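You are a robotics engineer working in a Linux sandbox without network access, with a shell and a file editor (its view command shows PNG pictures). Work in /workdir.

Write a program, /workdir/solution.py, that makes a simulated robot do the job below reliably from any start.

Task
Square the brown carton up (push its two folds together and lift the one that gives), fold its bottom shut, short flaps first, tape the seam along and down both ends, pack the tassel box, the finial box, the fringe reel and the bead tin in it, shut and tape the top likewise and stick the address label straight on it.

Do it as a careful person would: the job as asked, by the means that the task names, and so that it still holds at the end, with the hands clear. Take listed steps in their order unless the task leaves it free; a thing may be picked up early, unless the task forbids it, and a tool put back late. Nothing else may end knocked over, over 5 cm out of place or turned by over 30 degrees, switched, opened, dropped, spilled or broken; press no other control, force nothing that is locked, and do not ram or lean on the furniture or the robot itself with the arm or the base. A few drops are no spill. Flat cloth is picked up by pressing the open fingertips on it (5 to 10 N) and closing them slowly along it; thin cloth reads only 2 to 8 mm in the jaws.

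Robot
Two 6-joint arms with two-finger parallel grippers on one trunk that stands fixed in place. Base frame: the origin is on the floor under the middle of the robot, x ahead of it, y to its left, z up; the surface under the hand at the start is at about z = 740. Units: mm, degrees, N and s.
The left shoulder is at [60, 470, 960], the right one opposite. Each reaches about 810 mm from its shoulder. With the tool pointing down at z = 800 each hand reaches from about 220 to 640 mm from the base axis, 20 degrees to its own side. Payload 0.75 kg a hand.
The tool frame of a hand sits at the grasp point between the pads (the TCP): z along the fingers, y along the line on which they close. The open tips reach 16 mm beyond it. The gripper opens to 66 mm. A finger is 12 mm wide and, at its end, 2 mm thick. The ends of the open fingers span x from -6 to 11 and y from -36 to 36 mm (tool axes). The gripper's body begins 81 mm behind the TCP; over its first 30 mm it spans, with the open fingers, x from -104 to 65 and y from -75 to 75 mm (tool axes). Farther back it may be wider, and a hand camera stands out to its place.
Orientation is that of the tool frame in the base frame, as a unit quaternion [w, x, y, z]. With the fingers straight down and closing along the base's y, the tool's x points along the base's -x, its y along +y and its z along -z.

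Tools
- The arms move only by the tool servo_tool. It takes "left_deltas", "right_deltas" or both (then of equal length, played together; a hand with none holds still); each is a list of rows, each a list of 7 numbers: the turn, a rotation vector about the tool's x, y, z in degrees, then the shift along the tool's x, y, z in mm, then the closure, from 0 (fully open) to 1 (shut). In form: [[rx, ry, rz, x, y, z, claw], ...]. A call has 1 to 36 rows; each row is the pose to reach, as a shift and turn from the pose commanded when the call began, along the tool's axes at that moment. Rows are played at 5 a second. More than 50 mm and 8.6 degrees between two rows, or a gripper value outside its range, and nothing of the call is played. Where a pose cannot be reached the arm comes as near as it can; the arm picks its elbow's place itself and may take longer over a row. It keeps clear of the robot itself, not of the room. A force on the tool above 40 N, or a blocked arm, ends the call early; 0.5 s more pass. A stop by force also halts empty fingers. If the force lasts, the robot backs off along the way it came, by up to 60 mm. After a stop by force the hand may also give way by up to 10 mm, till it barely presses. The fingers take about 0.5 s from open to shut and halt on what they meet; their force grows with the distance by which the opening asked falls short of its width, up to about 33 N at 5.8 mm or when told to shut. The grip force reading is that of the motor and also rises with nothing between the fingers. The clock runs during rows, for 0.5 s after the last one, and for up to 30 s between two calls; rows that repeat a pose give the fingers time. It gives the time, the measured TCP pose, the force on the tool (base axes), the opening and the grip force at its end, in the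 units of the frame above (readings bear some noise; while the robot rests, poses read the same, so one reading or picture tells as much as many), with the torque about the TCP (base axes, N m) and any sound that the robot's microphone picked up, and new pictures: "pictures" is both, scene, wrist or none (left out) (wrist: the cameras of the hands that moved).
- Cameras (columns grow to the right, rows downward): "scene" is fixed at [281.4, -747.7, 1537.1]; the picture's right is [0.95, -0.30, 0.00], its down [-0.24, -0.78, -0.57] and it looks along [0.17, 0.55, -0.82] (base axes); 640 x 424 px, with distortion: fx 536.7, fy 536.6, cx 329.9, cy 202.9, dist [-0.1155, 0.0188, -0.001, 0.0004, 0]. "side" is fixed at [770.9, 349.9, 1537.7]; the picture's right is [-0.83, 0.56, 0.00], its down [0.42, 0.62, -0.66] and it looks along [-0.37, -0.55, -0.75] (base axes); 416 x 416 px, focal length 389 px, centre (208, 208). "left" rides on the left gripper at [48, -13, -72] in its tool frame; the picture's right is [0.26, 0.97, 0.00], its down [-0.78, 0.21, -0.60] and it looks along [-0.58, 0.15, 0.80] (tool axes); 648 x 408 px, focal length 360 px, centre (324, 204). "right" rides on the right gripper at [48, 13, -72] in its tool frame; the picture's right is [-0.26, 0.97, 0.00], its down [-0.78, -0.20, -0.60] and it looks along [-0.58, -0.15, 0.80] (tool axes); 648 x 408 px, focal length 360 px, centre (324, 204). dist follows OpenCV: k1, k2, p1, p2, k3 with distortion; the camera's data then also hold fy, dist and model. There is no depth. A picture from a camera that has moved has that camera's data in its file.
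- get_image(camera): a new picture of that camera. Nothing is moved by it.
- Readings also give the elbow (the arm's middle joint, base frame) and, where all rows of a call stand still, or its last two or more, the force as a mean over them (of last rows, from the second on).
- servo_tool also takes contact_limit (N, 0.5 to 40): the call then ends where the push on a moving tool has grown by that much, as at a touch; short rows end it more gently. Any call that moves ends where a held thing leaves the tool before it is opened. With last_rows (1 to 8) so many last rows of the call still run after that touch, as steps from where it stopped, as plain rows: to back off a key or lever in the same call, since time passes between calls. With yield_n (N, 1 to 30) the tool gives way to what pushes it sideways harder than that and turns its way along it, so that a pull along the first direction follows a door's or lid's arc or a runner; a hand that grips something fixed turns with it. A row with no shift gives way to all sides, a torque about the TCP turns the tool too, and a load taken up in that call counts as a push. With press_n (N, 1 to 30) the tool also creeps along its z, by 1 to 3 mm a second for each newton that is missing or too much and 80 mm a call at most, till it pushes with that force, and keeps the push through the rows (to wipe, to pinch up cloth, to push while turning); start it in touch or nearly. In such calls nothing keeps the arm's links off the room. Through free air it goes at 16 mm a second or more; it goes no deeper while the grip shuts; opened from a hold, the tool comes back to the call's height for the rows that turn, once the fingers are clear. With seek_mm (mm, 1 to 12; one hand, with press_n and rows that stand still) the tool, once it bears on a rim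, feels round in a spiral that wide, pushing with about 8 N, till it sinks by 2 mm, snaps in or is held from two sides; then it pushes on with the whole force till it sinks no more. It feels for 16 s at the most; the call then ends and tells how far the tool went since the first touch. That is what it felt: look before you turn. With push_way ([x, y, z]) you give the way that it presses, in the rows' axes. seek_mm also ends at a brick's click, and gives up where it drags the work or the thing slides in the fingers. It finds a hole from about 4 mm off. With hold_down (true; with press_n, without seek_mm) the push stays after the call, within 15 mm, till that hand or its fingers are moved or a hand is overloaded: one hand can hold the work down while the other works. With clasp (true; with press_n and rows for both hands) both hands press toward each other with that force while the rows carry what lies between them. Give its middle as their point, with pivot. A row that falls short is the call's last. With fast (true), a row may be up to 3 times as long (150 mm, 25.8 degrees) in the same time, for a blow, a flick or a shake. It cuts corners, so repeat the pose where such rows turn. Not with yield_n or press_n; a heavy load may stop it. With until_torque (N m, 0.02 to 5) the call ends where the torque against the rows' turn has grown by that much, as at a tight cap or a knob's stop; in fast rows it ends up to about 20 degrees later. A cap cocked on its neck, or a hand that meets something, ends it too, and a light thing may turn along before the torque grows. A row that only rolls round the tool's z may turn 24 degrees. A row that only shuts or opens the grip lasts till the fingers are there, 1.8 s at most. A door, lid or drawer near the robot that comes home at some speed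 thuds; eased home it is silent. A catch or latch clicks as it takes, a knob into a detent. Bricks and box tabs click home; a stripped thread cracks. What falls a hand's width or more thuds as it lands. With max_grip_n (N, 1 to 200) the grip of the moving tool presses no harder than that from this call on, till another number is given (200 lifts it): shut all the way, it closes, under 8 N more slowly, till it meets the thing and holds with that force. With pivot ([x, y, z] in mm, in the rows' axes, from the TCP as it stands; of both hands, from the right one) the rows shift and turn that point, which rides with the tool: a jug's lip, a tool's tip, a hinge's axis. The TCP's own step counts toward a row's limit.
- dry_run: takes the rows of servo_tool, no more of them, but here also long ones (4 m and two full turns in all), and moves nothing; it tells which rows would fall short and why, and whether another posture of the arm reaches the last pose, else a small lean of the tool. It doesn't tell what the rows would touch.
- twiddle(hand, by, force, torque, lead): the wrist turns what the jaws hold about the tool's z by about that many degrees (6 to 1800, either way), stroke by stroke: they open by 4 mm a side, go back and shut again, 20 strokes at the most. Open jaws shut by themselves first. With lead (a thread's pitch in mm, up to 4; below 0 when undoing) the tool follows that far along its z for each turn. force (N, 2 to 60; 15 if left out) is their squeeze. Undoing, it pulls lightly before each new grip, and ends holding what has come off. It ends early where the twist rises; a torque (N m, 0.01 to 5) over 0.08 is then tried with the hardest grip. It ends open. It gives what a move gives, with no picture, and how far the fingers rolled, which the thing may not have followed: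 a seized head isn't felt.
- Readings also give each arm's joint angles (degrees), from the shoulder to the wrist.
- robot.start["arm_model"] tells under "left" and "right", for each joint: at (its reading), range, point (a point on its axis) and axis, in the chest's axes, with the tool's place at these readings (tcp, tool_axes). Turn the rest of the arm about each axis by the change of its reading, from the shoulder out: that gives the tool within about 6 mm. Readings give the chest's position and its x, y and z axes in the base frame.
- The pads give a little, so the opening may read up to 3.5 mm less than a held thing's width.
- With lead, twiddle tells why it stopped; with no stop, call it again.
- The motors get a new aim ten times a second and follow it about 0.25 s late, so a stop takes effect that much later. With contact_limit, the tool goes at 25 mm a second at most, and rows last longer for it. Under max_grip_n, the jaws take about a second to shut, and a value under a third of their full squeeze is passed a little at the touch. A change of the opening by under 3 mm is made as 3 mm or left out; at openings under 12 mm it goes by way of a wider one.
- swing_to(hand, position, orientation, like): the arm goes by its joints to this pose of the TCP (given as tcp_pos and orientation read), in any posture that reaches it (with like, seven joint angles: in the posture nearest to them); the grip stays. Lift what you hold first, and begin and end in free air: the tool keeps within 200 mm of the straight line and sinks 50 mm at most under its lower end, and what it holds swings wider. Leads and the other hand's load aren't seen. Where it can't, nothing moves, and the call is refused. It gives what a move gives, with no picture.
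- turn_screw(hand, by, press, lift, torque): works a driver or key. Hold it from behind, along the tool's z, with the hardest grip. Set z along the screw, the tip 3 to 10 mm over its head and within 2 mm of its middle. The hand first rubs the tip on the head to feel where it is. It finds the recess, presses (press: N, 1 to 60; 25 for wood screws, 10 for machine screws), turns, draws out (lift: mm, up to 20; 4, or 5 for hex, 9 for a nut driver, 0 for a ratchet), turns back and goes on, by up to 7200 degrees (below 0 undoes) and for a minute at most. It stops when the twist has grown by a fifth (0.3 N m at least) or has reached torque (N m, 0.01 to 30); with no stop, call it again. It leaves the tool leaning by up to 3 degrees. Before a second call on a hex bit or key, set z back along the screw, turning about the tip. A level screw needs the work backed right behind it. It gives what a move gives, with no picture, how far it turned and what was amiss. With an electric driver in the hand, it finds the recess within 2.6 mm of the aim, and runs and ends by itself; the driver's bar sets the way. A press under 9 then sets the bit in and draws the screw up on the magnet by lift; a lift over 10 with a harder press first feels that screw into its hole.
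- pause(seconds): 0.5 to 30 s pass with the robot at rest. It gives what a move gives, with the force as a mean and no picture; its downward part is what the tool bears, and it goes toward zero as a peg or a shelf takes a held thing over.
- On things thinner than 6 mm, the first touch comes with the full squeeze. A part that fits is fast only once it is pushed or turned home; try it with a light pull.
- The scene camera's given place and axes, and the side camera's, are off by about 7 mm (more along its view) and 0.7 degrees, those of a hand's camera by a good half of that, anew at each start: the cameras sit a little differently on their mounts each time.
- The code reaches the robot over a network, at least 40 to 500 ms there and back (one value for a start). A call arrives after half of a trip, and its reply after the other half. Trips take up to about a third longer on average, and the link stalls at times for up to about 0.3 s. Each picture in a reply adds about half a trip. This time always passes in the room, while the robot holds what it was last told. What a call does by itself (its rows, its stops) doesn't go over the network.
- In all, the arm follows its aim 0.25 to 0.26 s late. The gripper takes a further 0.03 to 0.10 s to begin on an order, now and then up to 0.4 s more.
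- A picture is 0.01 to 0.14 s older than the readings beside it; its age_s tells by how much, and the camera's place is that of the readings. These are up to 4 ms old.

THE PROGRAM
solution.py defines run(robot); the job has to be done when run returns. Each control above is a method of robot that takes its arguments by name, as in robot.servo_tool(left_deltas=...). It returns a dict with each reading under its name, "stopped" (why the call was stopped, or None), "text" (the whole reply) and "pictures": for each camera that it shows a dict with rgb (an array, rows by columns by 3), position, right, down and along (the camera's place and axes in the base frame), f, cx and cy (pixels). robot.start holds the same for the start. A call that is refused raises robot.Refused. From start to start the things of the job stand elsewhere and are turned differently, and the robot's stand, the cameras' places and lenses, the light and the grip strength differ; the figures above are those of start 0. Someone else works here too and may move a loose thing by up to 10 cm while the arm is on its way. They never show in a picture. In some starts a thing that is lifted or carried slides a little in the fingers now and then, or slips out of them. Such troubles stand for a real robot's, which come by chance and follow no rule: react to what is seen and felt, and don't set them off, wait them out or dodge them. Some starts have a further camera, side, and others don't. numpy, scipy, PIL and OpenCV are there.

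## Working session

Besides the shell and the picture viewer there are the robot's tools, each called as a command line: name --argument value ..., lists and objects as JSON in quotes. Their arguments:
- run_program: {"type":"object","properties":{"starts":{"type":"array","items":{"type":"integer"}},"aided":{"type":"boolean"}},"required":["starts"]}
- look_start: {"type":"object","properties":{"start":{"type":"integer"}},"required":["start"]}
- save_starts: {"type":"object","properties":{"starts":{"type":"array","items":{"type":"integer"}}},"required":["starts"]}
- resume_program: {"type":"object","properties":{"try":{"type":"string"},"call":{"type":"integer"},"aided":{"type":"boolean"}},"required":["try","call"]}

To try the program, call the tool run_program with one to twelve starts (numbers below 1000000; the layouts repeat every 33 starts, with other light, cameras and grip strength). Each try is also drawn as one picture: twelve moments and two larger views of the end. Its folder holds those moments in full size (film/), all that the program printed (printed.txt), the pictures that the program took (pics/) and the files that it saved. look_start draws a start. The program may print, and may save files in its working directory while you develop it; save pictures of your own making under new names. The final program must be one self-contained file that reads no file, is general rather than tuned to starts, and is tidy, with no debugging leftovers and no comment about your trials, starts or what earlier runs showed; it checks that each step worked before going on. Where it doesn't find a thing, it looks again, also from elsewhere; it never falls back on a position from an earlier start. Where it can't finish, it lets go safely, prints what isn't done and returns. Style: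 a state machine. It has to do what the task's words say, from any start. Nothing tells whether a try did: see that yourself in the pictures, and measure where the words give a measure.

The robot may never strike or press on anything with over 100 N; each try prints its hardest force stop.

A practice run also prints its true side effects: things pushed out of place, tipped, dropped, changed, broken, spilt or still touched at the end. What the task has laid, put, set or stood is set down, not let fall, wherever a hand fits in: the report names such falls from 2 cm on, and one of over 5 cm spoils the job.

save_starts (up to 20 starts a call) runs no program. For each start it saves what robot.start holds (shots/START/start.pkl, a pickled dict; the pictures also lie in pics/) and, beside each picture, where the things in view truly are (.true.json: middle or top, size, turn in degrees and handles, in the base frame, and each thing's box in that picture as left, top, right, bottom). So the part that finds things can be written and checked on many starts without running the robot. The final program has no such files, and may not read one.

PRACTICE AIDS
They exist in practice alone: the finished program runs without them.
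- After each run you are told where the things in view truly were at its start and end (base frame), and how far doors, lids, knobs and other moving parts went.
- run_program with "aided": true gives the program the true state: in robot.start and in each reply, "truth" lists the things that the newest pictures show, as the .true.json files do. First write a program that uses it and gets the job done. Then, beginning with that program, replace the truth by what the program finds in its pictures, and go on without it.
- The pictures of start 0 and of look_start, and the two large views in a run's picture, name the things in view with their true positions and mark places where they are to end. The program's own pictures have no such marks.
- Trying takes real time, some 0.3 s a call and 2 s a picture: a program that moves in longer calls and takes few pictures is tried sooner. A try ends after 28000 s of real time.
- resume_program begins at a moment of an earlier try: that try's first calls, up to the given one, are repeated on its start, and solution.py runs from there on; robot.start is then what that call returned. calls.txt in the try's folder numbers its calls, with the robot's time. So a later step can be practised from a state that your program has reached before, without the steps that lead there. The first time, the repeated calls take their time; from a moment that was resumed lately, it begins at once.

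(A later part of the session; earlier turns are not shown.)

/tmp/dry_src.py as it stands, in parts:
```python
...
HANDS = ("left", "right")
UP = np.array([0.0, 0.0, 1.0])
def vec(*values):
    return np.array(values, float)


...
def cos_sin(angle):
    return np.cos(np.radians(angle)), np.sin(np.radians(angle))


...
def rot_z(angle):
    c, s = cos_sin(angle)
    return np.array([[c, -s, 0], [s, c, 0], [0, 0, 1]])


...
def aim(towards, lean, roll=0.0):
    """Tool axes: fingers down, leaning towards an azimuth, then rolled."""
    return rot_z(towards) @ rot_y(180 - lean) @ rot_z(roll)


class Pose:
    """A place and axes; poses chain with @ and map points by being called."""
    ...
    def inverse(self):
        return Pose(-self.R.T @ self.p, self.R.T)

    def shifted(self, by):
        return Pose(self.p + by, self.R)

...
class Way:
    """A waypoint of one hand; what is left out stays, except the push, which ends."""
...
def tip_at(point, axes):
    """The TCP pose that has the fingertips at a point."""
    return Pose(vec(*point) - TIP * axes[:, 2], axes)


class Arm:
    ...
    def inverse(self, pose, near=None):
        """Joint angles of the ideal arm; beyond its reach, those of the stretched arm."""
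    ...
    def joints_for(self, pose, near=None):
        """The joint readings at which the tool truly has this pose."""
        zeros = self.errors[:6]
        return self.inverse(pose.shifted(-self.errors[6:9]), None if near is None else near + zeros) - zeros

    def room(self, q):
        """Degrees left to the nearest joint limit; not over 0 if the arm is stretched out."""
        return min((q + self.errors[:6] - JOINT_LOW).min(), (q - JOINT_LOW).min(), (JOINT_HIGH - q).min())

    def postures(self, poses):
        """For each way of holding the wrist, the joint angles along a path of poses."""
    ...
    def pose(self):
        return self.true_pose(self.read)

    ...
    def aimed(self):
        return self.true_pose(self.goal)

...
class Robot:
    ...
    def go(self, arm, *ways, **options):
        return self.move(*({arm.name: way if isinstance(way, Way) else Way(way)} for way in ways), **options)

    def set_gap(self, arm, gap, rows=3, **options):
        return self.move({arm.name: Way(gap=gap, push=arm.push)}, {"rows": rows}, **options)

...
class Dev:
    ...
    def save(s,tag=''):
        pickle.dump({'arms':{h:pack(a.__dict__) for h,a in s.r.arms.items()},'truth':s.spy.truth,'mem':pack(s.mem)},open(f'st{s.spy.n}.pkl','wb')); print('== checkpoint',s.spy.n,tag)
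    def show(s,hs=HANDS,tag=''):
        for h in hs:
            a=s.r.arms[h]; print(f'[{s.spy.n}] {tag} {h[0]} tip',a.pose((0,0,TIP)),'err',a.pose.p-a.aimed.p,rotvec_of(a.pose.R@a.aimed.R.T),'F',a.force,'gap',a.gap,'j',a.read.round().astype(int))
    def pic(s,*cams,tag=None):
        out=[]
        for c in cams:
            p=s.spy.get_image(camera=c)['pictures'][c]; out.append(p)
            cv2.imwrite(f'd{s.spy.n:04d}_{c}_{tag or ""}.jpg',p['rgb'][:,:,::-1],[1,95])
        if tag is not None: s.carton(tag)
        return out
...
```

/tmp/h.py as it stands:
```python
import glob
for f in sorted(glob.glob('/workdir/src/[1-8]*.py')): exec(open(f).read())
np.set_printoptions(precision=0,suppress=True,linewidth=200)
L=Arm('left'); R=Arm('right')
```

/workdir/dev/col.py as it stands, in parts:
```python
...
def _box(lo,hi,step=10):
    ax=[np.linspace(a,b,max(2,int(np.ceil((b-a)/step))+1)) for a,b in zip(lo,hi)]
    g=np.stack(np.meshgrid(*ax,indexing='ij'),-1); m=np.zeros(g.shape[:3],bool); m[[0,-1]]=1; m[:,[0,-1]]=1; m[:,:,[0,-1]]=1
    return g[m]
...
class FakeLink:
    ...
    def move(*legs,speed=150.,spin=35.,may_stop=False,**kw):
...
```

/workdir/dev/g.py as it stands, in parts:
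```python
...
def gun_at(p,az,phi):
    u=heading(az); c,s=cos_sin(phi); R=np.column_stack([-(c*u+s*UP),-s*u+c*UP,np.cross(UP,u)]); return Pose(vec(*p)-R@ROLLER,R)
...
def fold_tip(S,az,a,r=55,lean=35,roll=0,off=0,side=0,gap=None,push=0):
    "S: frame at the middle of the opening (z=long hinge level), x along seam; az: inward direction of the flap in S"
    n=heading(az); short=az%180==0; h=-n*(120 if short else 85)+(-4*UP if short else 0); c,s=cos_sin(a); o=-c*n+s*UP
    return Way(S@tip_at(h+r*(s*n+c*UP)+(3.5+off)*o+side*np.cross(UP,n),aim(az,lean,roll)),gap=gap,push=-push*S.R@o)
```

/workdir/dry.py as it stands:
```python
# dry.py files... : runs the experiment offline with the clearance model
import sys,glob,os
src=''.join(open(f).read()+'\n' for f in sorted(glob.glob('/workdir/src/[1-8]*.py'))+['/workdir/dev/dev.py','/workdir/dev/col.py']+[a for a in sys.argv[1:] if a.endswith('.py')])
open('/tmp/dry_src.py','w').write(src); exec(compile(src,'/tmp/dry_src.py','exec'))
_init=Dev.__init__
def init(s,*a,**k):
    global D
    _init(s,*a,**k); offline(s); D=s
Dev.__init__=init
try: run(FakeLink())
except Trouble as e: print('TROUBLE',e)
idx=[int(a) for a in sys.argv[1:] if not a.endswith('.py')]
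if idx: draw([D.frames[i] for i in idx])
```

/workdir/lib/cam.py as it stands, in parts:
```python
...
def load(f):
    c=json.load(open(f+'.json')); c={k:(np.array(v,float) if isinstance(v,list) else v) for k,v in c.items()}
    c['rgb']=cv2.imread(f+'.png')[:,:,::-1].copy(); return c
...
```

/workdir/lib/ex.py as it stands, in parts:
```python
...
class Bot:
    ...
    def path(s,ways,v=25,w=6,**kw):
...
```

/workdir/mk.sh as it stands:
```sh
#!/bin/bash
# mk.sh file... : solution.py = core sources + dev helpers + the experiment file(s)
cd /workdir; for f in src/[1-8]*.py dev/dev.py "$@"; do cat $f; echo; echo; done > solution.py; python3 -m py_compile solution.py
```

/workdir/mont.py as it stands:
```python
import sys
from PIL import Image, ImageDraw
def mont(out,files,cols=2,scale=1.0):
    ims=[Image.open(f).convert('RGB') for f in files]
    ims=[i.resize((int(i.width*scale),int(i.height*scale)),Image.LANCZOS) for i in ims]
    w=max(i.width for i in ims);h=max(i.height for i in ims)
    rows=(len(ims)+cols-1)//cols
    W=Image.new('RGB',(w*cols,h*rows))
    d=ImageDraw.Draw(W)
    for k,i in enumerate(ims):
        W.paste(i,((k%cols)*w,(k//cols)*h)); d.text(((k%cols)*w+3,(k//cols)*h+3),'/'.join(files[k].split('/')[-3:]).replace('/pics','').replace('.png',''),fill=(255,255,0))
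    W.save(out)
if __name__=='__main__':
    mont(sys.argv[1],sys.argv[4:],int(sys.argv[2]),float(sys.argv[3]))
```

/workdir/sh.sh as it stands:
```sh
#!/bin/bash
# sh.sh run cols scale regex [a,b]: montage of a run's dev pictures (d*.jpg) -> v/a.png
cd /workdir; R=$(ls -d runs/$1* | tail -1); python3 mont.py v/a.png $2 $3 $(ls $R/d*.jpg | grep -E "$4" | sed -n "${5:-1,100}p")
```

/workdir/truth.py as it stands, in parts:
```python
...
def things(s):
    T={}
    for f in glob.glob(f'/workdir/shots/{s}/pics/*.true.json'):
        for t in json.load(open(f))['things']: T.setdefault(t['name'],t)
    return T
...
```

View /workdir/v/a.png

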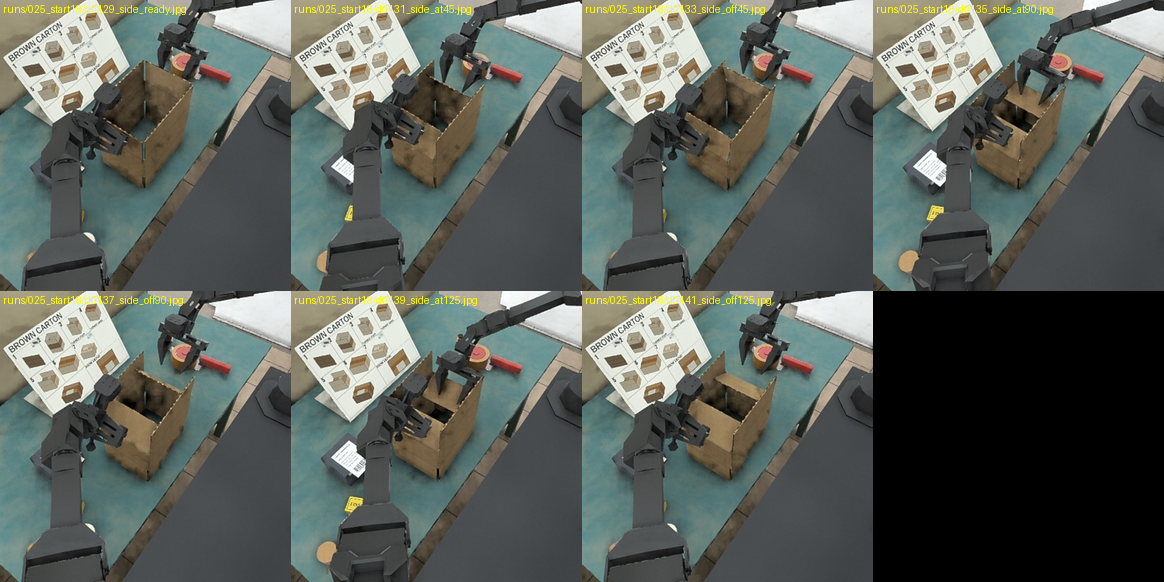

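```bash
cd /workdir
cat >> dev/g.py <<'EOF'
def long_tip(S,sg,a,x,axes,r=55,off=0,shift=0,gap=None,push=0):
    "long flap on the side sg*y of S; axes in S; shift: TCP ahead of the touching tip"
    n=vec(0,-sg,0); c,s=cos_sin(a); o=-c*n+s*UP
    return Way(S@tip_at(vec(x,0,0)-85*n+r*(s*n+c*UP)+(3.5+off)*o+shift*n,axes),gap=gap,push=-push*S.R@o)
EOF
cat > dev/e2.py <<'EOF'
def run(robot):
    d=Dev(robot,state=(25,141)); r=d.r; L,R=r.left,r.right
    S=Pose((393,-105,927),rot_z(94)); d.mem.update(K=Pose((393,-105,876),rot_z(4)@d.mem['K'].R),S=S,held=0,fl={'lb':48,'rb':63})
    def lf(a,**k): return long_tip(S,1,a,22,aim(180,40),shift=33,gap=66,**k)
    def rf(a,**k): return long_tip(S,-1,a,-22,aim(25,45),gap=0,**k)
    def up(w,z): return Way(w.pose.shifted(z*UP),gap=w.gap)
    r.move({h:Way(r.arms[h].aimed.shifted(70*UP)) for h in HANDS},{'left':up(lf(0,off=15),55),'right':up(rf(0,off=15),55)},{'left':lf(0,off=15),'right':rf(0,off=15)}); d.pic('side',tag='ready'); d.save(); d.mem['held']=1
    for aa in ((0,10,20),(30,45),(60,75),(90,105,115)):
        r.move(*[{'left':lf(np.clip(a-25,a/2,90) if a<115 else 90,push=min(a/12,6)),'right':rf(min(a,90),off=3,push=min(a/10,6))} for a in aa],speed=40); d.show(); d.pic('side',tag=f'at{aa[-1]}')
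    d.save()
EOF
python3 dry.py dev/g.py dev/e2.py; ./mk.sh dev/g.py dev/e2.py
```

```text
~142 rows 11 room {'l': 16, 'r': 23} l.cam/fb:0@10
~143 rows 6 room {'l': 19, 'r': 29} 
   j [  56   30   67 -153  -48  138] [ 25  35  62  44  86 -98]
~144 rows 4 room {'l': 20, 'r': 36} 
   j [  55   32   66 -153  -48  137] [  26   31   71   44   82 -101]
~145 rows 4 room {'l': 21, 'r': 40} 
   j [  53   35   63 -151  -49  134] [  26   29   79   45   77 -104]
~146 rows 6 room {'l': 23, 'r': 40} 
   j [  51   38   63 -149  -46  130] [  27   30   81   46   76 -106]
```

resume_program --try "025_start18" --call 141 --aided true

```text
start 18: the program crashed; ended at 306 s after 9 calls; force stops 1, the hardest at 40 N; side effects: order front bottom is still touched; order back bottom is still touched; picture: runs/026_start18/film.png
truly, at the start (base frame, mm): brown carton middle [435.0, -115.0, 742.0], turned -90.0 degrees; tassel box middle [305.0, 103.0, 755.0], turned 164.0 degrees; brown carton inside top [390.0, -115.0, 828.0], turned -90.0 degrees; finial box middle [437.0, 223.0, 757.0], turned -154.0 degrees; fringe reel middle [431.0, 52.0, 759.0], turned 13.0 degrees; bead tin middle [343.0, 252.0, 757.0], turned -142.0 degrees; address label middle [540.0, 130.0, 815.0], turned -90.0 degrees; brown carton front bottom flap middle [341.0, -115.0, 742.0], turned to 0.0 degrees (shut 90.0, open 0.0); brown carton left wall middle [435.0, -80.0, 749.0], turned to 2.0 degrees (shut 90.0, open 0.0); brown carton left bottom flap middle [345.0, -80.0, 749.0], turned to 0.0 degrees (shut 90.0, open 0.0); brown carton back wall middle [435.0, -285.0, 752.0], turned to 178.0 degrees (shut 90.0, open 0.0); brown carton back bottom flap middle [341.0, -285.0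, 752.0], turned to 0.0 degrees (shut 90.0, open 0.0); brown carton left top flap middle [525.0, -80.0, 749.0], turned to 0.0 degrees (shut 90.0, open 0.0); brown carton front top flap middle [529.0, -115.0, 742.0], turned to 0.0 degrees (shut 90.0, open 0.0); brown carton back top flap middle [529.0, -285.0, 752.0], turned to 0.0 degrees (shut 90.0, open 0.0); label feeder middle [566.0, 130.0, 777.0], turned -90.0 degrees
truly, at the end (base frame, mm): brown carton middle [285.0, -122.0, 876.0], turned -94.0 degrees; tassel box middle [300.0, 361.0, 755.0], turned -180.0 degrees; finial box middle [437.0, 223.0, 757.0], turned -154.0 degrees; fringe reel middle [416.0, 369.0, 759.0], turned 60.0 degrees; bead tin middle [343.0, 252.0, 757.0], turned -142.0 degrees; address label middle [540.0, 130.0, 815.0], turned -90.0 degrees; brown carton back bottom flap middle [456.0, -135.0, 970.0], turned to 2.5 degrees (shut 90.0, open 0.0); brown carton front bottom flap middle [286.0, -122.0, 970.0], turned to 1.7 degrees (shut 90.0, open 0.0); brown carton left bottom flap middle [377.0, -39.0, 952.0], turned to 47.7 degrees (shut 90.0, open 0.0); brown carton back wall middle [458.0, -136.0, 876.0], turned to 90.9 degrees (shut 90.0, open 0.0); brown carton right bottom flap middle [366.0, -212.0, 943.0], turned to 63.3 degrees (shut 90.0, open 0.0); brown carton left wall middle [379.0, -7.0, 876.0], turned to 89.1 degrees (shut 90.0, open 0.0); brown carton right wall middle [363.0, -250.0, 876.0], turned to 89.1 degrees (shut 90.0, open 0.0); brown carton front top flap middle [285.0, -122.0, 783.0], turned to 0.6 degrees (shut 90.0, open 0.0); brown carton back top flap middle [459.0, -136.0, 783.0], turned to -1.2 degrees (shut 90.0, open 0.0); brown carton left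 top flap middle [379.0, -7.0, 787.0], turned to -0.0 degrees (shut 90.0, open 0.0)
truly, parts that move: brown carton front bottom flap turns from 90 (shut) to 0 (open) degrees: 0 at the start, -1.5 to 2.9 on the way, 1.7 at the end; brown carton left wall turns from 90 (shut) to 0 (open) degrees: 2 at the start, 2 to 89.4 on the way, 89.1 at the end; brown carton left bottom flap turns from 90 (shut) to 0 (open) degrees: 0 at the start, 0 to 90.2 on the way, 47.7 at the end; brown carton back wall turns from 90 (shut) to 0 (open) degrees: 178 at the start, 90.6 to 178 on the way, 90.9 at the end; brown carton back bottom flap turns from 90 (shut) to 0 (open) degrees: 0 at the start, -1.5 to 4.1 on the way, 2.5 at the end; brown carton left top flap turns from 90 (shut) to 0 (open) degrees: 0 at the start, 0 to 0 on the way, -0 at the end; brown carton front top flap turns from 90 (shut) to 0 (open) degrees: 0 at the start, 0 to 7.6 on the way, 0.6 at the end; brown carton back top flap turns from 90 (shut) to 0 (open) degrees: 0 at the start, -1.2 to 0.6 on the way, -1.2 at the end
[143] ready F [307.0, -111.0, 876.0] -86.0 90 in [393.0, -105.0, 921.0] -86.0 bb=-1 bt=1 bw=92 fb=-2 ft=2 lb=48 lt=-0 lw=88 rb=63 rt=0 rw=88
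== checkpoint 143 
[144]  l tip [333.5 -91.1 982.6] err [-11.8  -4.9   0.8] [-0.   0.5 -1.3] F [-13.5  15.9  -1.6] gap 66.0 j [  57   30   67 -153  -48  138]
[144]  r tip [ 475.9 -129.   981.2] err [ 9.  -7.3  0.3] [ 0.1 -0.4 -1.4] F [20.9  5.7  2.7] gap 0.0 j [ 24  36  62  44  86 -98]
[145] at20 F [298.0, -113.0, 876.0] -90.0 90 in [393.0, -105.0, 921.0] -86.0 bb=4 bt=0 bw=91 fb=3 ft=2 lb=48 lt=-0 lw=89 rb=63 rw=89
[146]  l tip [326.2 -97.2 982.7] err [-30.4 -11.7   3.5] [-0.1  0.9 -3.2] F [-19.9  19.    1.8] gap 66.0 j [  57   31   66 -152  -49  136]
[146]  r tip [ 467.8 -139.9  981.1] err [ 21.7 -17.   10.6] [ 1.  -1.7 -3.6] F [25.9  4.1  9.6] gap 0.0 j [  23   31   70   45   81 -100]
[147] at45 F [290.0, -118.0, 876.0] -92.0 90 in [393.0, -105.0, 921.0] -86.0 bb=4 bt=-0 bw=91 fb=3 ft=6 lb=48 lt=-0 lw=89 rb=63 rw=89
[148]  l tip [ 323.6 -107.5  975.7] err [-54.4 -23.5  10.5] [-0.7  1.9 -5.4] F [-25.3  22.9   8.3] gap 66.0 j [  57   34   63 -149  -51  134]
[148]  r tip [ 466.8 -144.7  982. ] err [ 36.9 -21.1  34.3] [ 2.9 -4.1 -6.4] F [30.5  3.  25. ] gap 0.0 j [  22   27   76   46   76 -103]
[149] at75 F [287.0, -121.0, 876.0] -93.0 90 in [393.0, -105.0, 921.0] -86.0 bb=4 bt=-1 bw=91 fb=3 ft=8 lb=48 lt=-0 lw=89 rb=63 rw=89
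   ! 150 servo_tool ['stopped in row 2 (right hand): the force on the tool passed its limit at 40 N (the readings are from after the stop); the commanded pose is now the measured one']
Traceback (most recent call last):
  File "solution.py", line 438, in run
    r.move(*[{'left':lf(np.clip(a-25,a/2,90) if a<115 else 90,push=min(a/12,6)),'right':rf(min(a,90),off=3,push=min(a/10,6))} for a in aa],speed=40); d.show(); d.pic('side',tag=f'at{aa[-1]}')
    ~~~~~~^^^^^^^^^^^^^^^^^^^^^^^^^^^^^^^^^^^^^^^^^^^^^^^^^^^^^^^^^^^^^^^^^^^^^^^^^^^^^^^^^^^^^^^^^^^^^^^^^^^^^^^^^^^^^^^^^^^^^^^^^^^^^^^^^^^^^^^^^^
  File "solution.py", line 333, in move
    raise Trouble(reply["stopped"])
<run_path>.Trouble: stopped in row 2 (right hand): the force on the tool passed its limit at 40 N (the readings are from after the stop); the commanded pose is now the measured one
```

```bash
cd /workdir && ./sh.sh 026 3 0.85 'side'
```

```text
(no output)
```

View /workdir/v/a.png

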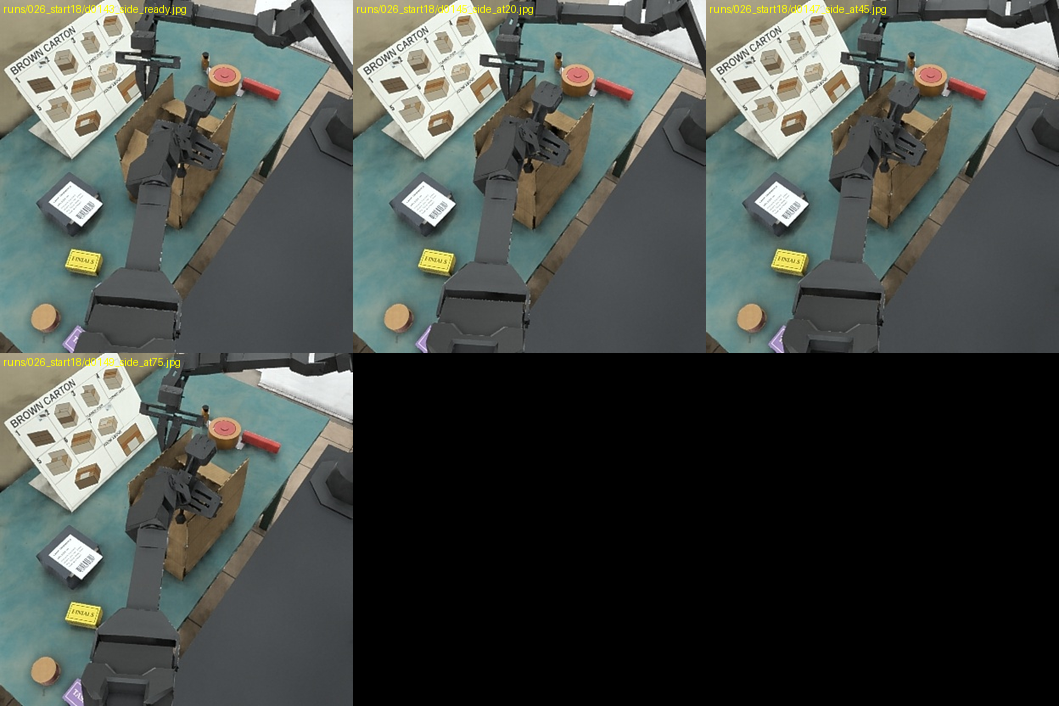

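```bash
cd /workdir
cat > dev/e2.py <<'EOF'
def run(robot):
    d=Dev(robot,state=(25,141)); r=d.r; L,R=r.left,r.right
    S=Pose((393,-105,927),rot_z(94)); d.mem.update(K=Pose((393,-105,876),rot_z(4)@d.mem['K'].R),S=S,held=0,fl={'lb':170,'rb':170})
    def sh(a,**k):
        k=dict(r=50,lean=np.interp(a,(60,90,170),(35,30,0)),off=np.interp(a,(60,170),(3,6)),push=np.interp(a,(55,110,170),(0,7,11)),gap=20); return {'left':fold_tip(S,180,a,**k),'right':fold_tip(S,0,a,**k)}
    r.move(sh(30))
    for aa in ((45,60,75,90,105,120,135),(150,165)):
        r.move(*[sh(a) for a in aa],speed=50,spin=20); d.show(); d.pic('side',tag=f'at{aa[-1]}')
    r.move(*[sh(a) for a in range(150,29,-15)],speed=80); d.pic('side',tag='off'); d.save()
EOF
python3 dry.py dev/g.py dev/e2.py 2; ./mk.sh dev/g.py dev/e2.py
```

```text
~142 rows 2 room {'l': 22, 'r': 64} 
~143 rows 14 room {'l': 2, 'r': 54} l.d405/r.d405:1@13 l.rail/fb:10@13 l.rail/bb:10@13 r.rail/fb:10@13 r.rail/bb:10@13
   j [  53   45   50 -171  -73  145] [ 36  16  99  12  56 -64]
~144 rows 4 room {'l': -4, 'r': 51} l.d405/r.d405:0@2 r.rail/bb:10@2 l.rail/fb:10@3 l.rail/bb:10@3 r.rail/fb:10@3
   j [  55   52   40 -177  -86  148] [ 38  19  97   1  61 -56]
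~145 rows 9 room {'l': -1, 'r': 52} l.d405/r.d405:1@0 r.rail/fb:10@0 l.rail/fb:10@2 l.rail/bb:10@3 r.rail/bb:10@3
```

View /workdir/v/a.png

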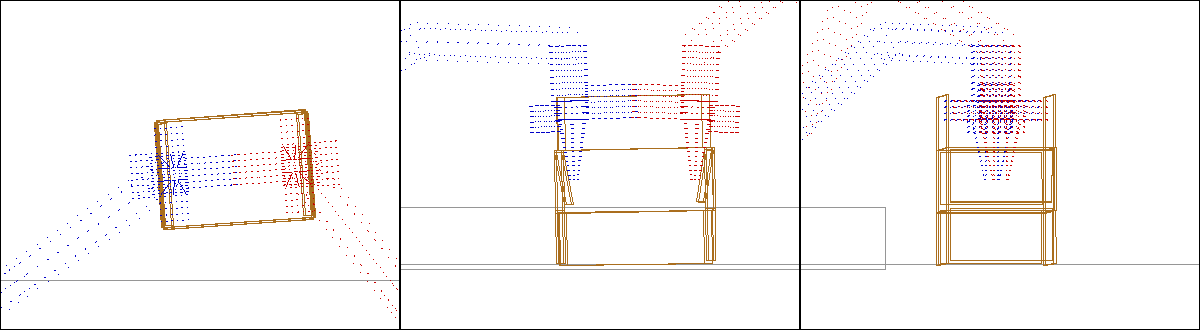

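```bash
cd /workdir && cat > dev/e2.py <<'EOF'
def run(robot):
    d=Dev(robot,state=(25,141)); r=d.r; L,R=r.left,r.right
    S=Pose((393,-105,927),rot_z(94)); d.mem.update(K=Pose((393,-105,876),rot_z(4)@d.mem['K'].R),S=S,held=0,fl={'lb':170,'rb':170})
    def one(az,a):
        return fold_tip(S,az,a,r=50,lean=np.interp(a,(60,90,170),(35,30,0)),off=np.interp(a,(60,170),(3,6)),push=np.interp(a,(55,110,170),(0,7,11)),gap=20)
    def sh(a): return {'left':fold_tip(S,180,min(a,100),r=50,lean=45,off=3,gap=20,push=np.interp(a,(50,100),(0,7))),'right':one(0,a)}
    r.move(sh(30))
    for aa in ((45,60,75,90,105,120,135),(150,165)):
        r.move(*[sh(a) for a in aa],speed=50,spin=20); d.show(); d.pic('side',tag=f'at{aa[-1]}')
    r.move(*[sh(a) for a in range(150,29,-15)],speed=80); d.pic('side',tag='off'); d.save()
EOF
python3 dry.py dev/g.py dev/e2.py; ./mk.sh dev/g.py dev/e2.py
```

```text
~142 rows 2 room {'l': 31, 'r': 64} 
~143 rows 14 room {'l': 37, 'r': 54} r.rail/fb:10@13 r.rail/bb:10@13 l.rail/fb:11@13 l.rail/bb:11@13
   j [  47   29   84 -133  -37  111] [ 36  16  99  12  56 -64]
~144 rows 4 room {'l': 41, 'r': 51} r.rail/bb:10@2 r.rail/fb:10@3 l.rail/fb:11@3 l.rail/bb:11@3
   j [  47   29   84 -133  -37  111] [ 38  19  97   1  61 -56]
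~145 rows 9 room {'l': 37, 'r': 52} r.rail/fb:10@0 r.rail/bb:10@3 l.rail/fb:11@3 l.rail/bb:11@3
```

resume_program --try "025_start18" --call 141 --aided true

```text
start 18: the program ran to its end; ended at 306 s after 7 calls; force stops 0; side effects: none; picture: runs/027_start18/film.png
truly, at the start (base frame, mm): brown carton middle [435.0, -115.0, 742.0], turned -90.0 degrees; tassel box middle [305.0, 103.0, 755.0], turned 164.0 degrees; brown carton inside top [390.0, -115.0, 828.0], turned -90.0 degrees; finial box middle [437.0, 223.0, 757.0], turned -154.0 degrees; fringe reel middle [431.0, 52.0, 759.0], turned 13.0 degrees; bead tin middle [343.0, 252.0, 757.0], turned -142.0 degrees; address label middle [540.0, 130.0, 815.0], turned -90.0 degrees; brown carton front bottom flap middle [341.0, -115.0, 742.0], turned to 0.0 degrees (shut 90.0, open 0.0); brown carton left wall middle [435.0, -80.0, 749.0], turned to 2.0 degrees (shut 90.0, open 0.0); brown carton left bottom flap middle [345.0, -80.0, 749.0], turned to 0.0 degrees (shut 90.0, open 0.0); brown carton back wall middle [435.0, -285.0, 752.0], turned to 178.0 degrees (shut 90.0, open 0.0); brown carton back bottom flap middle [341.0, -285.0, 752.0], turned to 0.0 degrees (shut 90.0, open 0.0); brown carton left top flap middle [525.0, -80.0, 749.0], turned to 0.0 degrees (shut 90.0, open 0.0); brown carton front top flap middle [529.0, -115.0, 742.0], turned to 0.0 degrees (shut 90.0, open 0.0); brown carton back top flap middle [529.0, -285.0, 752.0], turned to 0.0 degrees (shut 90.0, open 0.0); label feeder middle [566.0, 130.0, 777.0], turned -90.0 degrees
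truly, at the end (base frame, mm): brown carton middle [311.0, -112.0, 876.0], turned -87.0 degrees; tassel box middle [300.0, 361.0, 755.0], turned -180.0 degrees; brown carton inside top [398.0, -107.0, 921.0], turned -87.0 degrees; finial box middle [437.0, 223.0, 757.0], turned -154.0 degrees; fringe reel middle [416.0, 369.0, 759.0], turned 60.0 degrees; bead tin middle [343.0, 252.0, 757.0], turned -142.0 degrees; address label middle [540.0, 130.0, 815.0], turned -90.0 degrees; brown carton left bottom flap middle [392.0, -26.0, 944.0], turned to 61.9 degrees (shut 90.0, open 0.0); brown carton right bottom flap middle [404.0, -189.0, 925.0], turned to 87.9 degrees (shut 90.0, open 0.0); brown carton left wall middle [391.0, 12.0, 876.0], turned to 88.2 degrees (shut 90.0, open 0.0); brown carton right wall middle [405.0, -232.0, 876.0], turned to 88.2 degrees (shut 90.0, open 0.0); brown carton back bottom flap middle [486.0, -108.0, 970.0], turned to -1.4 degrees (shut 90.0, open 0.0); brown carton front bottom flap middle [310.0, -112.0, 970.0], turned to -1.5 degrees (shut 90.0, open 0.0); brown carton back wall middle [485.0, -108.0, 876.0], turned to 91.8 degrees (shut 90.0, open 0.0); brown carton left top flap middle [391.0, 12.0, 787.0], turned to -0.0 degrees (shut 90.0, open 0.0); brown carton right top flap middle [405.0, -232.0, 787.0], turned to 0.0 degrees (shut 90.0, open 0.0)
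truly, parts that move: brown carton front bottom flap turns from 90 (shut) to 0 (open) degrees: 0 at the start, -1.5 to 0 on the way, -1.5 at the end; brown carton left wall turns from 90 (shut) to 0 (open) degrees: 2 at the start, 2 to 88.6 on the way, 88.2 at the end; brown carton left bottom flap turns from 90 (shut) to 0 (open) degrees: 0 at the start, 0 to 109.2 on the way, 61.9 at the end; brown carton back wall turns from 90 (shut) to 0 (open) degrees: 178 at the start, 91.4 to 178 on the way, 91.8 at the end; brown carton back bottom flap turns from 90 (shut) to 0 (open) degrees: 0 at the start, -1.4 to 0 on the way, -1.4 at the end; brown carton left top flap turns from 90 (shut) to 0 (open) degrees: 0 at the start, 0 to 0 on the way, -0 at the end; brown carton front top flap turns from 90 (shut) to 0 (open) degrees: 0 at the start, 0 to 0 on the way, 0 at the end; brown carton back top flap turns from 90 (shut) to 0 (open) degrees: 0 at the start, 0 to 0 on the way, 0 at the end
[143]  l tip [386.6 -36.4 918.9] err [-1.5 -0.9 -1.8] [ 0.2 -0.1 -0.2] F [ 0.2 -1.   6.8] gap 21.8 j [  48   30   84 -133  -36  111]
[143]  r tip [ 397.9 -187.   889.4] err [-0.5 -3.4 -4.2] [-0.6  0.2 -0. ] F [-7.4 -3.6  1.2] gap 20.5 j [ 36  16 100  12  56 -64]
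[144] at135 F [311.0, -113.0, 876.0] -87.0 90 in [398.0, -109.0, 921.0] -87.0 bb=-1 bw=91 fb=-2 lb=108 lt=-0 lw=89 rb=137 rt=0 rw=89
[145]  l tip [386.6 -36.4 918.9] err [-1.5 -0.9 -1.8] [ 0.2 -0.1 -0.2] F [ 0.4 -1.7  6.8] gap 21.8 j [  48   30   84 -133  -36  111]
[145]  r tip [ 400.4 -209.8  873.3] err [ 0.7 -6.8 -3.9] [-1.1  0.3 -0.3] F [-6.8 -2.5  0.6] gap 20.5 j [ 38  19  98   0  61 -56]
[146] at165 F [311.0, -113.0, 876.0] -87.0 90 in [398.0, -109.0, 921.0] -87.0 bb=-1 bw=91 fb=-2 lb=109 lt=-0 lw=89 rb=167 rt=0 rw=89
[148] off F [311.0, -112.0, 876.0] -87.0 90 in [398.0, -107.0, 921.0] -87.0 bb=-1 bw=92 fb=-2 lb=62 lt=-0 lw=88 rb=88 rt=0 rw=88
== checkpoint 148
```

```bash
cd /workdir
cat > /tmp/t.py <<'EOF'
exec(open('/tmp/h.py').read()); exec(open('/workdir/dev/g.py').read())
import sys; sys.path.insert(0,'/workdir'); from truth import things
G=[]
for s in range(23):
    g=things(s).get('red tape gun')
    if g: G.append((s,g['centre'][:2],g['yaw']))
print(' '.join(f'{s}:({c[0]:.0f},{c[1]:.0f},{y:.0f})' for s,c,y in G))
for roll,lean in ((0,12),(180,12),(180,0),(180,25)):
    grip=tip_at((-39,-17,-12),aim(0,lean,roll))
    print('roll',roll,lean,'pick j4/j6',' '.join('%d/%d'%tuple(R.joints_for(Pose((*c,769),rot_z(y))@grip)[[3,5]]) for s,c,y in G))
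    for az,c in ((93,(398,-107)),(110,(390,-130)),(125,(390,-100)),(140,(390,-70)),(160,(400,-30)),(180,(420,0))):
        S=Pose((*c,930),rot_z(az))
        P=[gun_at(S(p),az,phi)@grip for p,phi in (((-136,0,-60),90),((-136,0,12),90),((0,0,12),70),((136,0,12),45),((136,0,-60),30),((136,0,-60),60))]
        t=max(R.postures(P),key=lambda t:min(R.room(q) for q in t)); print('  ',az,'room',round(min(R.room(q) for q in t)),t[0],t[2],t[4])
EOF
python3 /tmp/t.py
```

```text
7:(485,-524,-4)
roll 0 12 pick j4/j6 3/-9
   93 room -4 [ 51. -13. 138.  75. -49. 126.] [ 71.  14.  90.  97. -70.  80.] [ 80.  74.  11.  96. -87.  25.]
   110 room 16 [  29.  -14.  139. -157.   24.  -19.] [ 68.  -1. 110. -91.  51. -96.] [  86.   54.   51.  -87.   76. -137.]
   125 room 22 [ 24.  -4. 128. 153.  24.  23.] [ 64.  -3. 113.  81. -33.  87.] [ 91.  42.  74.  85. -67.  55.]
   140 room 39 [  23.    8.  113.  -59.  -31. -131.] [  59.   -4.  113. -120.   15.  -77.] [  95.   31.   94. -107.   59. -112.]
   160 room 43 [24. 27. 83. 93. 44. 73.] [ 50.   2. 107. 111.  17.  44.] [ 94.  18. 117.  47. -49.  88.]
   180 room -6 [ 27.  66.  11.  71.  67. 110.] [41. 13. 92. 89. 44. 61.] [ 80.   7. 136. 181.  47. -61.]
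roll 180 12 pick j4/j6 3/170
   93 room -4 [ 51. -13. 138.  75. -49. -54.] [  71.   14.   90.   97.  -70. -100.] [  80.   74.   11.   96.  -87. -155.]
   110 room 16 [ 29. -14. 139.  23. -24. -19.] [ 68.  -1. 110.  89. -51. -96.] [  86.   54.   51.   93.  -76. -137.]
   125 room 28 [ 24.  -4. 128. -27. -24.  23.] [ 64.  -3. 113. -99.  33.  87.] [ 91.  42.  74. -95.  67.  55.]
   140 room 39 [ 23.   8. 113. -59. -31.  49.] [  59.   -4.  113. -120.   15.  103.] [  95.   31.   94. -107.   59.   68.]
   160 room 39 [  24.   27.   83.   93.   44. -107.] [  50.    2.  107.  111.   17. -136.] [ 94.  18. 117.  47. -49. -92.]
   180 room 0 [  27.   66.   11. -109.  -67.  110.] [ 41.  13.  92. -91. -44.  61.] [ 80.   7. 136.   1. -47. -61.]
roll 180 0 pick j4/j6 0/173
   93 room -6 [ 52.  -7. 143.  58. -63. -36.] [ 71.  13.  99.  81. -70. -86.] [  79.   76.   11.   91.  -76. -153.]
   110 room 23 [ 29.  -8. 144.  13. -47.  -9.] [ 67.  -0. 118.  67. -52. -75.] [  85.   47.   69.   79.  -68. -122.]
   125 room 32 [ 24.   2. 132. -16. -45.  12.] [ 62.  -2. 120.  48. -38. -61.] [  89.   38.   87.   68.  -61. -110.]
   140 room 41 [ 22.  12. 117. -40. -47.  30.] [ 56.  -2. 119.  13. -28. -32.] [ 92.  29. 103.  53. -57. -96.]
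   160 room 40 [ 24.  30.  87. -66. -52.  54.] [ 47.   5. 111. -44. -34.  19.] [ 88.  19. 122.  23. -54. -74.]
   180 room 0 [ 27.  62.  28. -90. -63.  90.] [ 39.  17.  94. -74. -54.  44.] [ 72.  11. 136. -21. -59. -49.]
roll 180 25 pick j4/j6 52/120
   93 room -3 [ 48. -16. 131. -79.  41.  99.] [ 70.  16.  78. -67.  75.  66.] [ 79.  73.  11. -79.  99.  23.]
   110 room -2 [ 29. -17. 131. -82.   8.  86.] [ 68.   1.  98. -68.  56.  64.] [ 87.  72.  11. -78.  90.  21.]
   125 room 21 [ 24.  -6. 120.  83.  10. -87.] [ 65.  -2. 102. -65.  40.  55.] [ 92.  49.  56. -81.  77.  40.]
   140 room 35 [  24.    7.  105. -104.  -24.   93.] [ 61.  -3. 103. -53.  23.  37.] [ 97.  35.  81. -88.  66.  52.]
   160 room 43 [ 26.  27.  74.  65.  44. -80.] [ 53.   1.  98.  29.  16. -53.] [  98.   20.  109.   73.  -52. -112.]
   180 room 0 [ 28.  62.  11.  56.  73. -62.] [ 44.  11.  86.  61.  39. -93.] [ 89.   4. 133.  34. -39. -85.]
```

```bash
cd /workdir && python3 -c "
import pickle
st=pickle.load(open('runs/016_start18/st93.pkl','rb')); print(st['truth']['red tape gun']); print(st['truth'].keys())"; cat runs/019*/printed.txt | cut -c1-220 | head -12; ls runs/019*/; python3 - <<'EOF'
import json,glob
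for f in sorted(glob.glob('/workdir/runs/019*/pics/*.true.json'))[-1:]:
    print([t for t in json.load(open(f)) if 'gun' in t['name'] or 'tape' in t['name']] if isinstance(json.load(open(f)),list) else json.load(open(f)).keys())
EOF
```

```text
{'name': 'red tape gun', 'centre': [459.0, -533.0, 769.0], 'size': [307.0, 125.0, 58.0], 'yaw': 5.0, 'tilt': 0, 'foot_top_z': [740.0, 798.0], 'handles': [[367.0, -558.0, 769.0]]}
dict_keys(['brown carton', 'tassel box', 'brown carton inside', 'finial box', 'fringe reel', 'bead tin', 'address label', 'brown carton front bottom flap', 'brown carton left wall', 'brown carton left bottom flap', 'brown carton back wall', 'brown carton back bottom flap', 'brown carton left top flap', 'brown carton front top flap', 'brown carton back top flap', 'label feeder', 'red tape gun', 'brown carton right wall', 'brown carton right top flap', 'brown carton right bottom flap', 'leaflet'])
above roller [ 438.8 -381.1  785.7] aim [ 440.  -380.   785.5] F [ 2.5 -1.9  1.2] M [-0.06, 0.35, -0.06] gap 21.8
[108] above F [362.0, -147.0, 742.0] -91.0 0 in [317.0, -146.0, 828.0] -91.0 bb=0 bt=0 bw=177 fb=0 ft=0 lb=0 lt=0 lw=3 rt=0
   truth {'centre': [437.0, -381.0, 932.0], 'yaw': -41.0, 'tilt': 91, 'handles': [[401.0, -348.0, 1015.0]]} pred [ 438.4 -379.8  935.9] [ 404.6 -345.3 1018.3]
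== checkpoint 108 
near roller [ 440.1 -380.1  768.1] aim [ 440.  -380.   768.5] F [ 1.  -2.1  3.7] M [-0.07, 0.38, 0.0] gap 21.8
[110] near F [362.0, -147.0, 743.0] -91.0 0 in [317.0, -146.0, 829.0] -91.0 bt=0 bw=178 fb=0 ft=0 lb=0 lt=0 lw=2 rt=0
   truth {'centre': [438.0, -380.0, 915.0], 'yaw': -41.0, 'tilt': 91, 'handles': [[403.0, -348.0, 997.0]]} pred [ 439.8 -378.9  918.3] [ 405.9 -344.7 1000.8]
press roller [ 440.2 -379.8  764.7] aim [ 440.  -380.   765.5] F [ 1.2 -1.4  4.8] M [-0.1, 0.32, -0.05] gap 21.8
[113] press F [362.0, -147.0, 746.0] -91.0 2 in [317.0, -149.0, 833.0] -91.0 bt=0 bw=178 fb=0 ft=0 lb=0 lt=0 lw=2 rt=-0
   truth {'centre': [437.0, -379.0, 912.0], 'yaw': -41.0, 'tilt': 91, 'handles': [[401.0, -347.0, 994.0]]} pred [ 439.2 -378.4  915. ] [ 404.9 -344.1  997.2]
== checkpoint 113 
s30 roller [ 418.5 -360.   765. ] aim [ 418.8 -358.8  765.5] F [ 8.  -2.  -7.5] M [0.28, -0.08, 0.12] gap 21.8
calls.txt
d0107_side_above.jpg
d0108_left_above.jpg
d0110_side_near.jpg
d0112_side_press.jpg
d0113_left_press.jpg
d0115_side_s30.jpg
d0116_left_s30.jpg
d0118_side_s80.jpg
d0119_left_s80.jpg
d0121_side_s130.jpg
d0122_left_s130.jpg
film
film.png
pics
printed.txt
solution.py
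st108.pkl
st113.pkl
st122.pkl
```

```bash
cd /workdir && cat > dev/e2.py <<'EOF'
def up(w,z): return Way(w.pose.shifted(z*UP),gap=w.gap)
def run(robot):
    d=Dev(robot,state=(27,148)); r=d.r; L,R=r.left,r.right
    S=Pose((398,-108,927),rot_z(93)); d.mem.update(K=Pose((398,-108,876),rot_z(-1)@d.mem['K'].R),S=S,held=0,fl={'lb':62,'rb':88})
    def one(az,a):
        return fold_tip(S,az,a,r=50,lean=np.interp(a,(60,90,170),(35,30,2)),off=np.interp(a,(60,170),(3,6)),push=np.interp(a,(55,110,170),(0,4,7)),gap=20)
    def sh(a): return {'right':fold_tip(S,0,min(a,110),r=50,lean=45,off=3,gap=20,push=np.interp(a,(80,110),(0,4))),'left':one(180,a)}
    r.go(L,Way(L.aimed.shifted(vec(0,80,80)))); r.go(L,Way(L.joints_for(one(180,30).pose.shifted(vec(0,60,90)))),spin=60); d.mem['held']=1
    r.move(sh(30)); r.move(*[sh(a) for a in range(45,166,15)],sh(170),speed=50,spin=20); d.show(); d.pic('side',tag='deep')
    r.move(*[sh(a) for a in range(150,29,-15)],speed=80); d.pic('side',tag='off'); d.save(); d.mem.update(held=0,fl={'lb':88,'rb':88})
    def lf(a,**k): return long_tip(S,1,a,45,aim(180,35),shift=33,gap=66,r=52,**k)
    def rf(a,**k): return long_tip(S,-1,a,0,aim(25,45),gap=0,**k)
    r.move({h:Way(r.arms[h].aimed.shifted(80*UP)) for h in HANDS},{'left':up(lf(0,off=15),65),'right':up(rf(0,off=15),55)},{'left':lf(0,off=15),'right':rf(0,off=15)}); d.save(); d.mem['held']=1
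    for aa in ((0,10,20,30,45),(60,75,90,105,115)):
        r.move(*[{'left':lf(np.clip(a-25,a/2,90) if a<115 else 90,push=min(a/12,7)),'right':rf(min(a,90),off=3,push=min(a/10,7))} for a in aa],speed=40); d.show(); d.pic('side',tag=f'at{aa[-1]}')
    r.go(L,lf(90,push=16)); r.go(R,Way(R.aimed.shifted(vec(0,-60,80)))); d.show(); d.pic('side',tag='held'); d.save()
    G=Pose((459,-533,769),rot_z(5)); grip=tip_at((-39,-17,-12),aim(0,12)); d.mem['grip']=grip
    r.go(R,Way(R.joints_for((G@grip).shifted(100*UP)),gap=66),Way(G@grip)); r.set_gap(R,0,rows=5); R.load=(4.5,grip.inverse()((10,0,0))); d.show(['right'])
    r.go(R,(G@grip).shifted(vec(0,0,300)))
    P=gun_at(S((-165,0,-30)),93,90)@grip
    q=R.joints_for(P.shifted(vec(0,0,100)),vec(51,-13,138,75,-49,126))
    r.go(R,Way(q),Way(P),spin=40); d.show(); d.pic('side','scene',tag='gun'); d.save()
EOF
cat >> dev/col.py <<'EOF'
def gun_points():
    a=np.radians(np.arange(0,360,15)); ring=lambda x,y,r,zs:np.array([(x+r*np.cos(t),y+r*np.sin(t),z) for t in a for z in zs])
    return {'roll':ring(32,7.5,55,(-29,0,25)),'roller':ring(141.5,-50.5,12,(-25,0,25)),'handle':_box((-153,-30,-15),(-30,-4,15)),'plate':_box((0,-55,-29),(135,-22,-26))}
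EOF
python3 dry.py dev/g.py dev/e2.py; ./mk.sh dev/g.py dev/e2.py
```

```text
~149 rows 4 room {'l': 35} 
~150 rows 23 room {'l': 43} 
~151 rows 4 room {'l': 44, 'r': 64} 
~152 rows 19 room {'l': 17, 'r': 57} 
   j [ 54  53  38   3  89 -34] [  23   13  112   56   51 -106]
~153 rows 9 room {'l': 21, 'r': 57} 
~154 rows 11 room {'l': 43, 'r': 15} l.cam/fb:11@10
~155 rows 10 room {'l': 39, 'r': 26} 
   j [ 54  31  65  24  56 -42] [ 27  33  68  45  81 -98]
~156 rows 10 room {'l': 32, 'r': 38} l.d405/r.d405:13@8
   j [ 51  38  63  27  54 -48] [  28   31   78   46   75 -103]
~157 rows 1 room {'l': 32} l.d405/r.d405:14@0
~158 rows 4 room {'r': 40} 
   j [ 51  38  63  27  54 -48] [  22   22   78   44   86 -101]
~159 rows 24 room {'r': 42} 
~160 rows 6 room {'r': 49} 
   j [-15  21 127  11  20 -30]
~161 rows 10 room {'r': 49} 
~162 rows 31 room {'r': 39} 
   j [ 51  38  63  27  54 -48] [ 48 -22 139  77 -46 119]
```

resume_program --try "027_start18" --call 148 --aided true

```text
start 18: the program crashed; ended at 307 s after 2 calls; force stops 0; side effects: none; picture: runs/028_start18/film.png
truly, at the start (base frame, mm): brown carton middle [435.0, -115.0, 742.0], turned -90.0 degrees; tassel box middle [305.0, 103.0, 755.0], turned 164.0 degrees; brown carton inside top [390.0, -115.0, 828.0], turned -90.0 degrees; finial box middle [437.0, 223.0, 757.0], turned -154.0 degrees; fringe reel middle [431.0, 52.0, 759.0], turned 13.0 degrees; bead tin middle [343.0, 252.0, 757.0], turned -142.0 degrees; address label middle [540.0, 130.0, 815.0], turned -90.0 degrees; brown carton front bottom flap middle [341.0, -115.0, 742.0], turned to 0.0 degrees (shut 90.0, open 0.0); brown carton left wall middle [435.0, -80.0, 749.0], turned to 2.0 degrees (shut 90.0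, open 0.0); brown carton left bottom flap middle [345.0, -80.0, 749.0], turned to 0.0 degrees (shut 90.0, open 0.0); brown carton back wall middle [435.0, -285.0, 752.0], turned to 178.0 degrees (shut 90.0, open 0.0); brown carton back bottom flap middle [341.0, -285.0, 752.0], turned to 0.0 degrees (shut 90.0, open 0.0); brown carton left top flap middle [525.0, -80.0, 749.0], turned to 0.0 degrees (shut 90.0, open 0.0); brown carton front top flap middle [529.0, -115.0, 742.0], turned to 0.0 degrees (shut 90.0, open 0.0); brown carton back top flap middle [529.0, -285.0, 752.0], turned to 0.0 degrees (shut 90.0, open 0.0); label feeder middle [566.0, 130.0, 777.0], turned -90.0 degrees
truly, at the end (base frame, mm): brown carton middle [311.0, -112.0, 876.0], turned -87.0 degrees; tassel box middle [300.0, 361.0, 755.0], turned -180.0 degrees; brown carton inside top [398.0, -107.0, 921.0], turned -87.0 degrees; finial box middle [437.0, 223.0, 757.0], turned -154.0 degrees; fringe reel middle [416.0, 369.0, 759.0], turned 60.0 degrees; bead tin middle [343.0, 252.0, 757.0], turned -142.0 degrees; address label middle [540.0, 130.0, 815.0], turned -90.0 degrees; brown carton right bottom flap middle [404.0, -189.0, 925.0], turned to 87.9 degrees (shut 90.0, open 0.0); brown carton right wall middle [405.0, -232.0, 876.0], turned to 88.2 degrees (shut 90.0, open 0.0); brown carton back bottom flap middle [486.0, -108.0, 970.0], turned to -1.4 degrees (shut 90.0, open 0.0); brown carton front bottom flap middle [310.0, -112.0, 970.0], turned to -1.5 degrees (shut 90.0, open 0.0); brown carton left bottom flap middle [392.0, -26.0, 944.0], turned to 61.9 degrees (shut 90.0, open 0.0); brown carton back wall middle [485.0, -108.0, 876.0], turned to 91.8 degrees (shut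 90.0, open 0.0); brown carton left wall middle [391.0, 12.0, 876.0], turned to 88.2 degrees (shut 90.0, open 0.0); brown carton right top flap middle [405.0, -232.0, 787.0], turned to 0.0 degrees (shut 90.0, open 0.0); brown carton back top flap middle [484.0, -108.0, 783.0], turned to 1.4 degrees (shut 90.0, open 0.0)
truly, parts that move: brown carton front bottom flap turns from 90 (shut) to 0 (open) degrees: 0 at the start, -1.5 to 0 on the way, -1.5 at the end; brown carton left wall turns from 90 (shut) to 0 (open) degrees: 2 at the start, 2 to 88.6 on the way, 88.2 at the end; brown carton left bottom flap turns from 90 (shut) to 0 (open) degrees: 0 at the start, 0 to 109.2 on the way, 61.9 at the end; brown carton back wall turns from 90 (shut) to 0 (open) degrees: 178 at the start, 91.4 to 178 on the way, 91.8 at the end; brown carton back bottom flap turns from 90 (shut) to 0 (open) degrees: 0 at the start, -1.4 to 0 on the way, -1.4 at the end; brown carton left top flap turns from 90 (shut) to 0 (open) degrees: 0 at the start, 0 to 0 on the way, -0 at the end; brown carton front top flap turns from 90 (shut) to 0 (open) degrees: 0 at the start, 0 to 0 on the way, 0 at the end; brown carton back top flap turns from 90 (shut) to 0 (open) degrees: 0 at the start, 0 to 1.4 on the way, 1.4 at the end
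Traceback (most recent call last):
  File "solution.py", line 437, in run
    r.go(L,Way(L.aimed.shifted(vec(0,80,80)))); r.go(L,Way(L.joints_for(one(180,30).pose.shifted(vec(0,60,90)))),spin=60); d.mem['held']=1
                                                ~~~~^^^^^^^^^^^^^^^^^^^^^^^^^^^^^^^^^^^^^^^^^^^^^^^^^^^^^^^^^^^^^^^^^^^^^
  File "solution.py", line 338, in go
    return self.move(*({arm.name: way if isinstance(way, Way) else Way(way)} for way in ways), **options)
           ~~~~~~~~~^^^^^^^^^^^^^^^^^^^^^^^^^^^^^^^^^^^^^^^^^^^^^^^^^^^^^^^^^^^^^^^^^^^^^^^^^^^^^^^^^^^^^
  File "solution.py", line 328, in move
    reply = self.note(self.link.servo_tool(**deltas, **options))
                      ~~~~~~~~~~~~~~~~~~~~^^^^^^^^^^^^^^^^^^^^^
  File "solution.py", line 355, in f
    s.n+=1; r=getattr(s.r,k)(**kw); s.see(r); s.last=r
              ~~~~~~~~~~~~~~^^^^^^
Refused: row 1 steps farther than a row can; nothing moved
```

```bash
cd /workdir && ./sh.sh 028 4 0.75 'side'
```

```text
ls: cannot access 'runs/028_start18/d*.jpg': No such file or directory
Traceback (most recent call last):
  File "/workdir/mont.py", line 14, in <module>
    mont(sys.argv[1],sys.argv[4:],int(sys.argv[2]),float(sys.argv[3]))
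    ~~~~^^^^^^^^^^^^^^^^^^^^^^^^^^^^^^^^^^^^^^^^^^^^^^^^^^^^^^^^^^^^^^
  File "/workdir/mont.py", line 6, in mont
    w=max(i.width for i in ims);h=max(i.height for i in ims)
ValueError: max() iterable argument is empty
```

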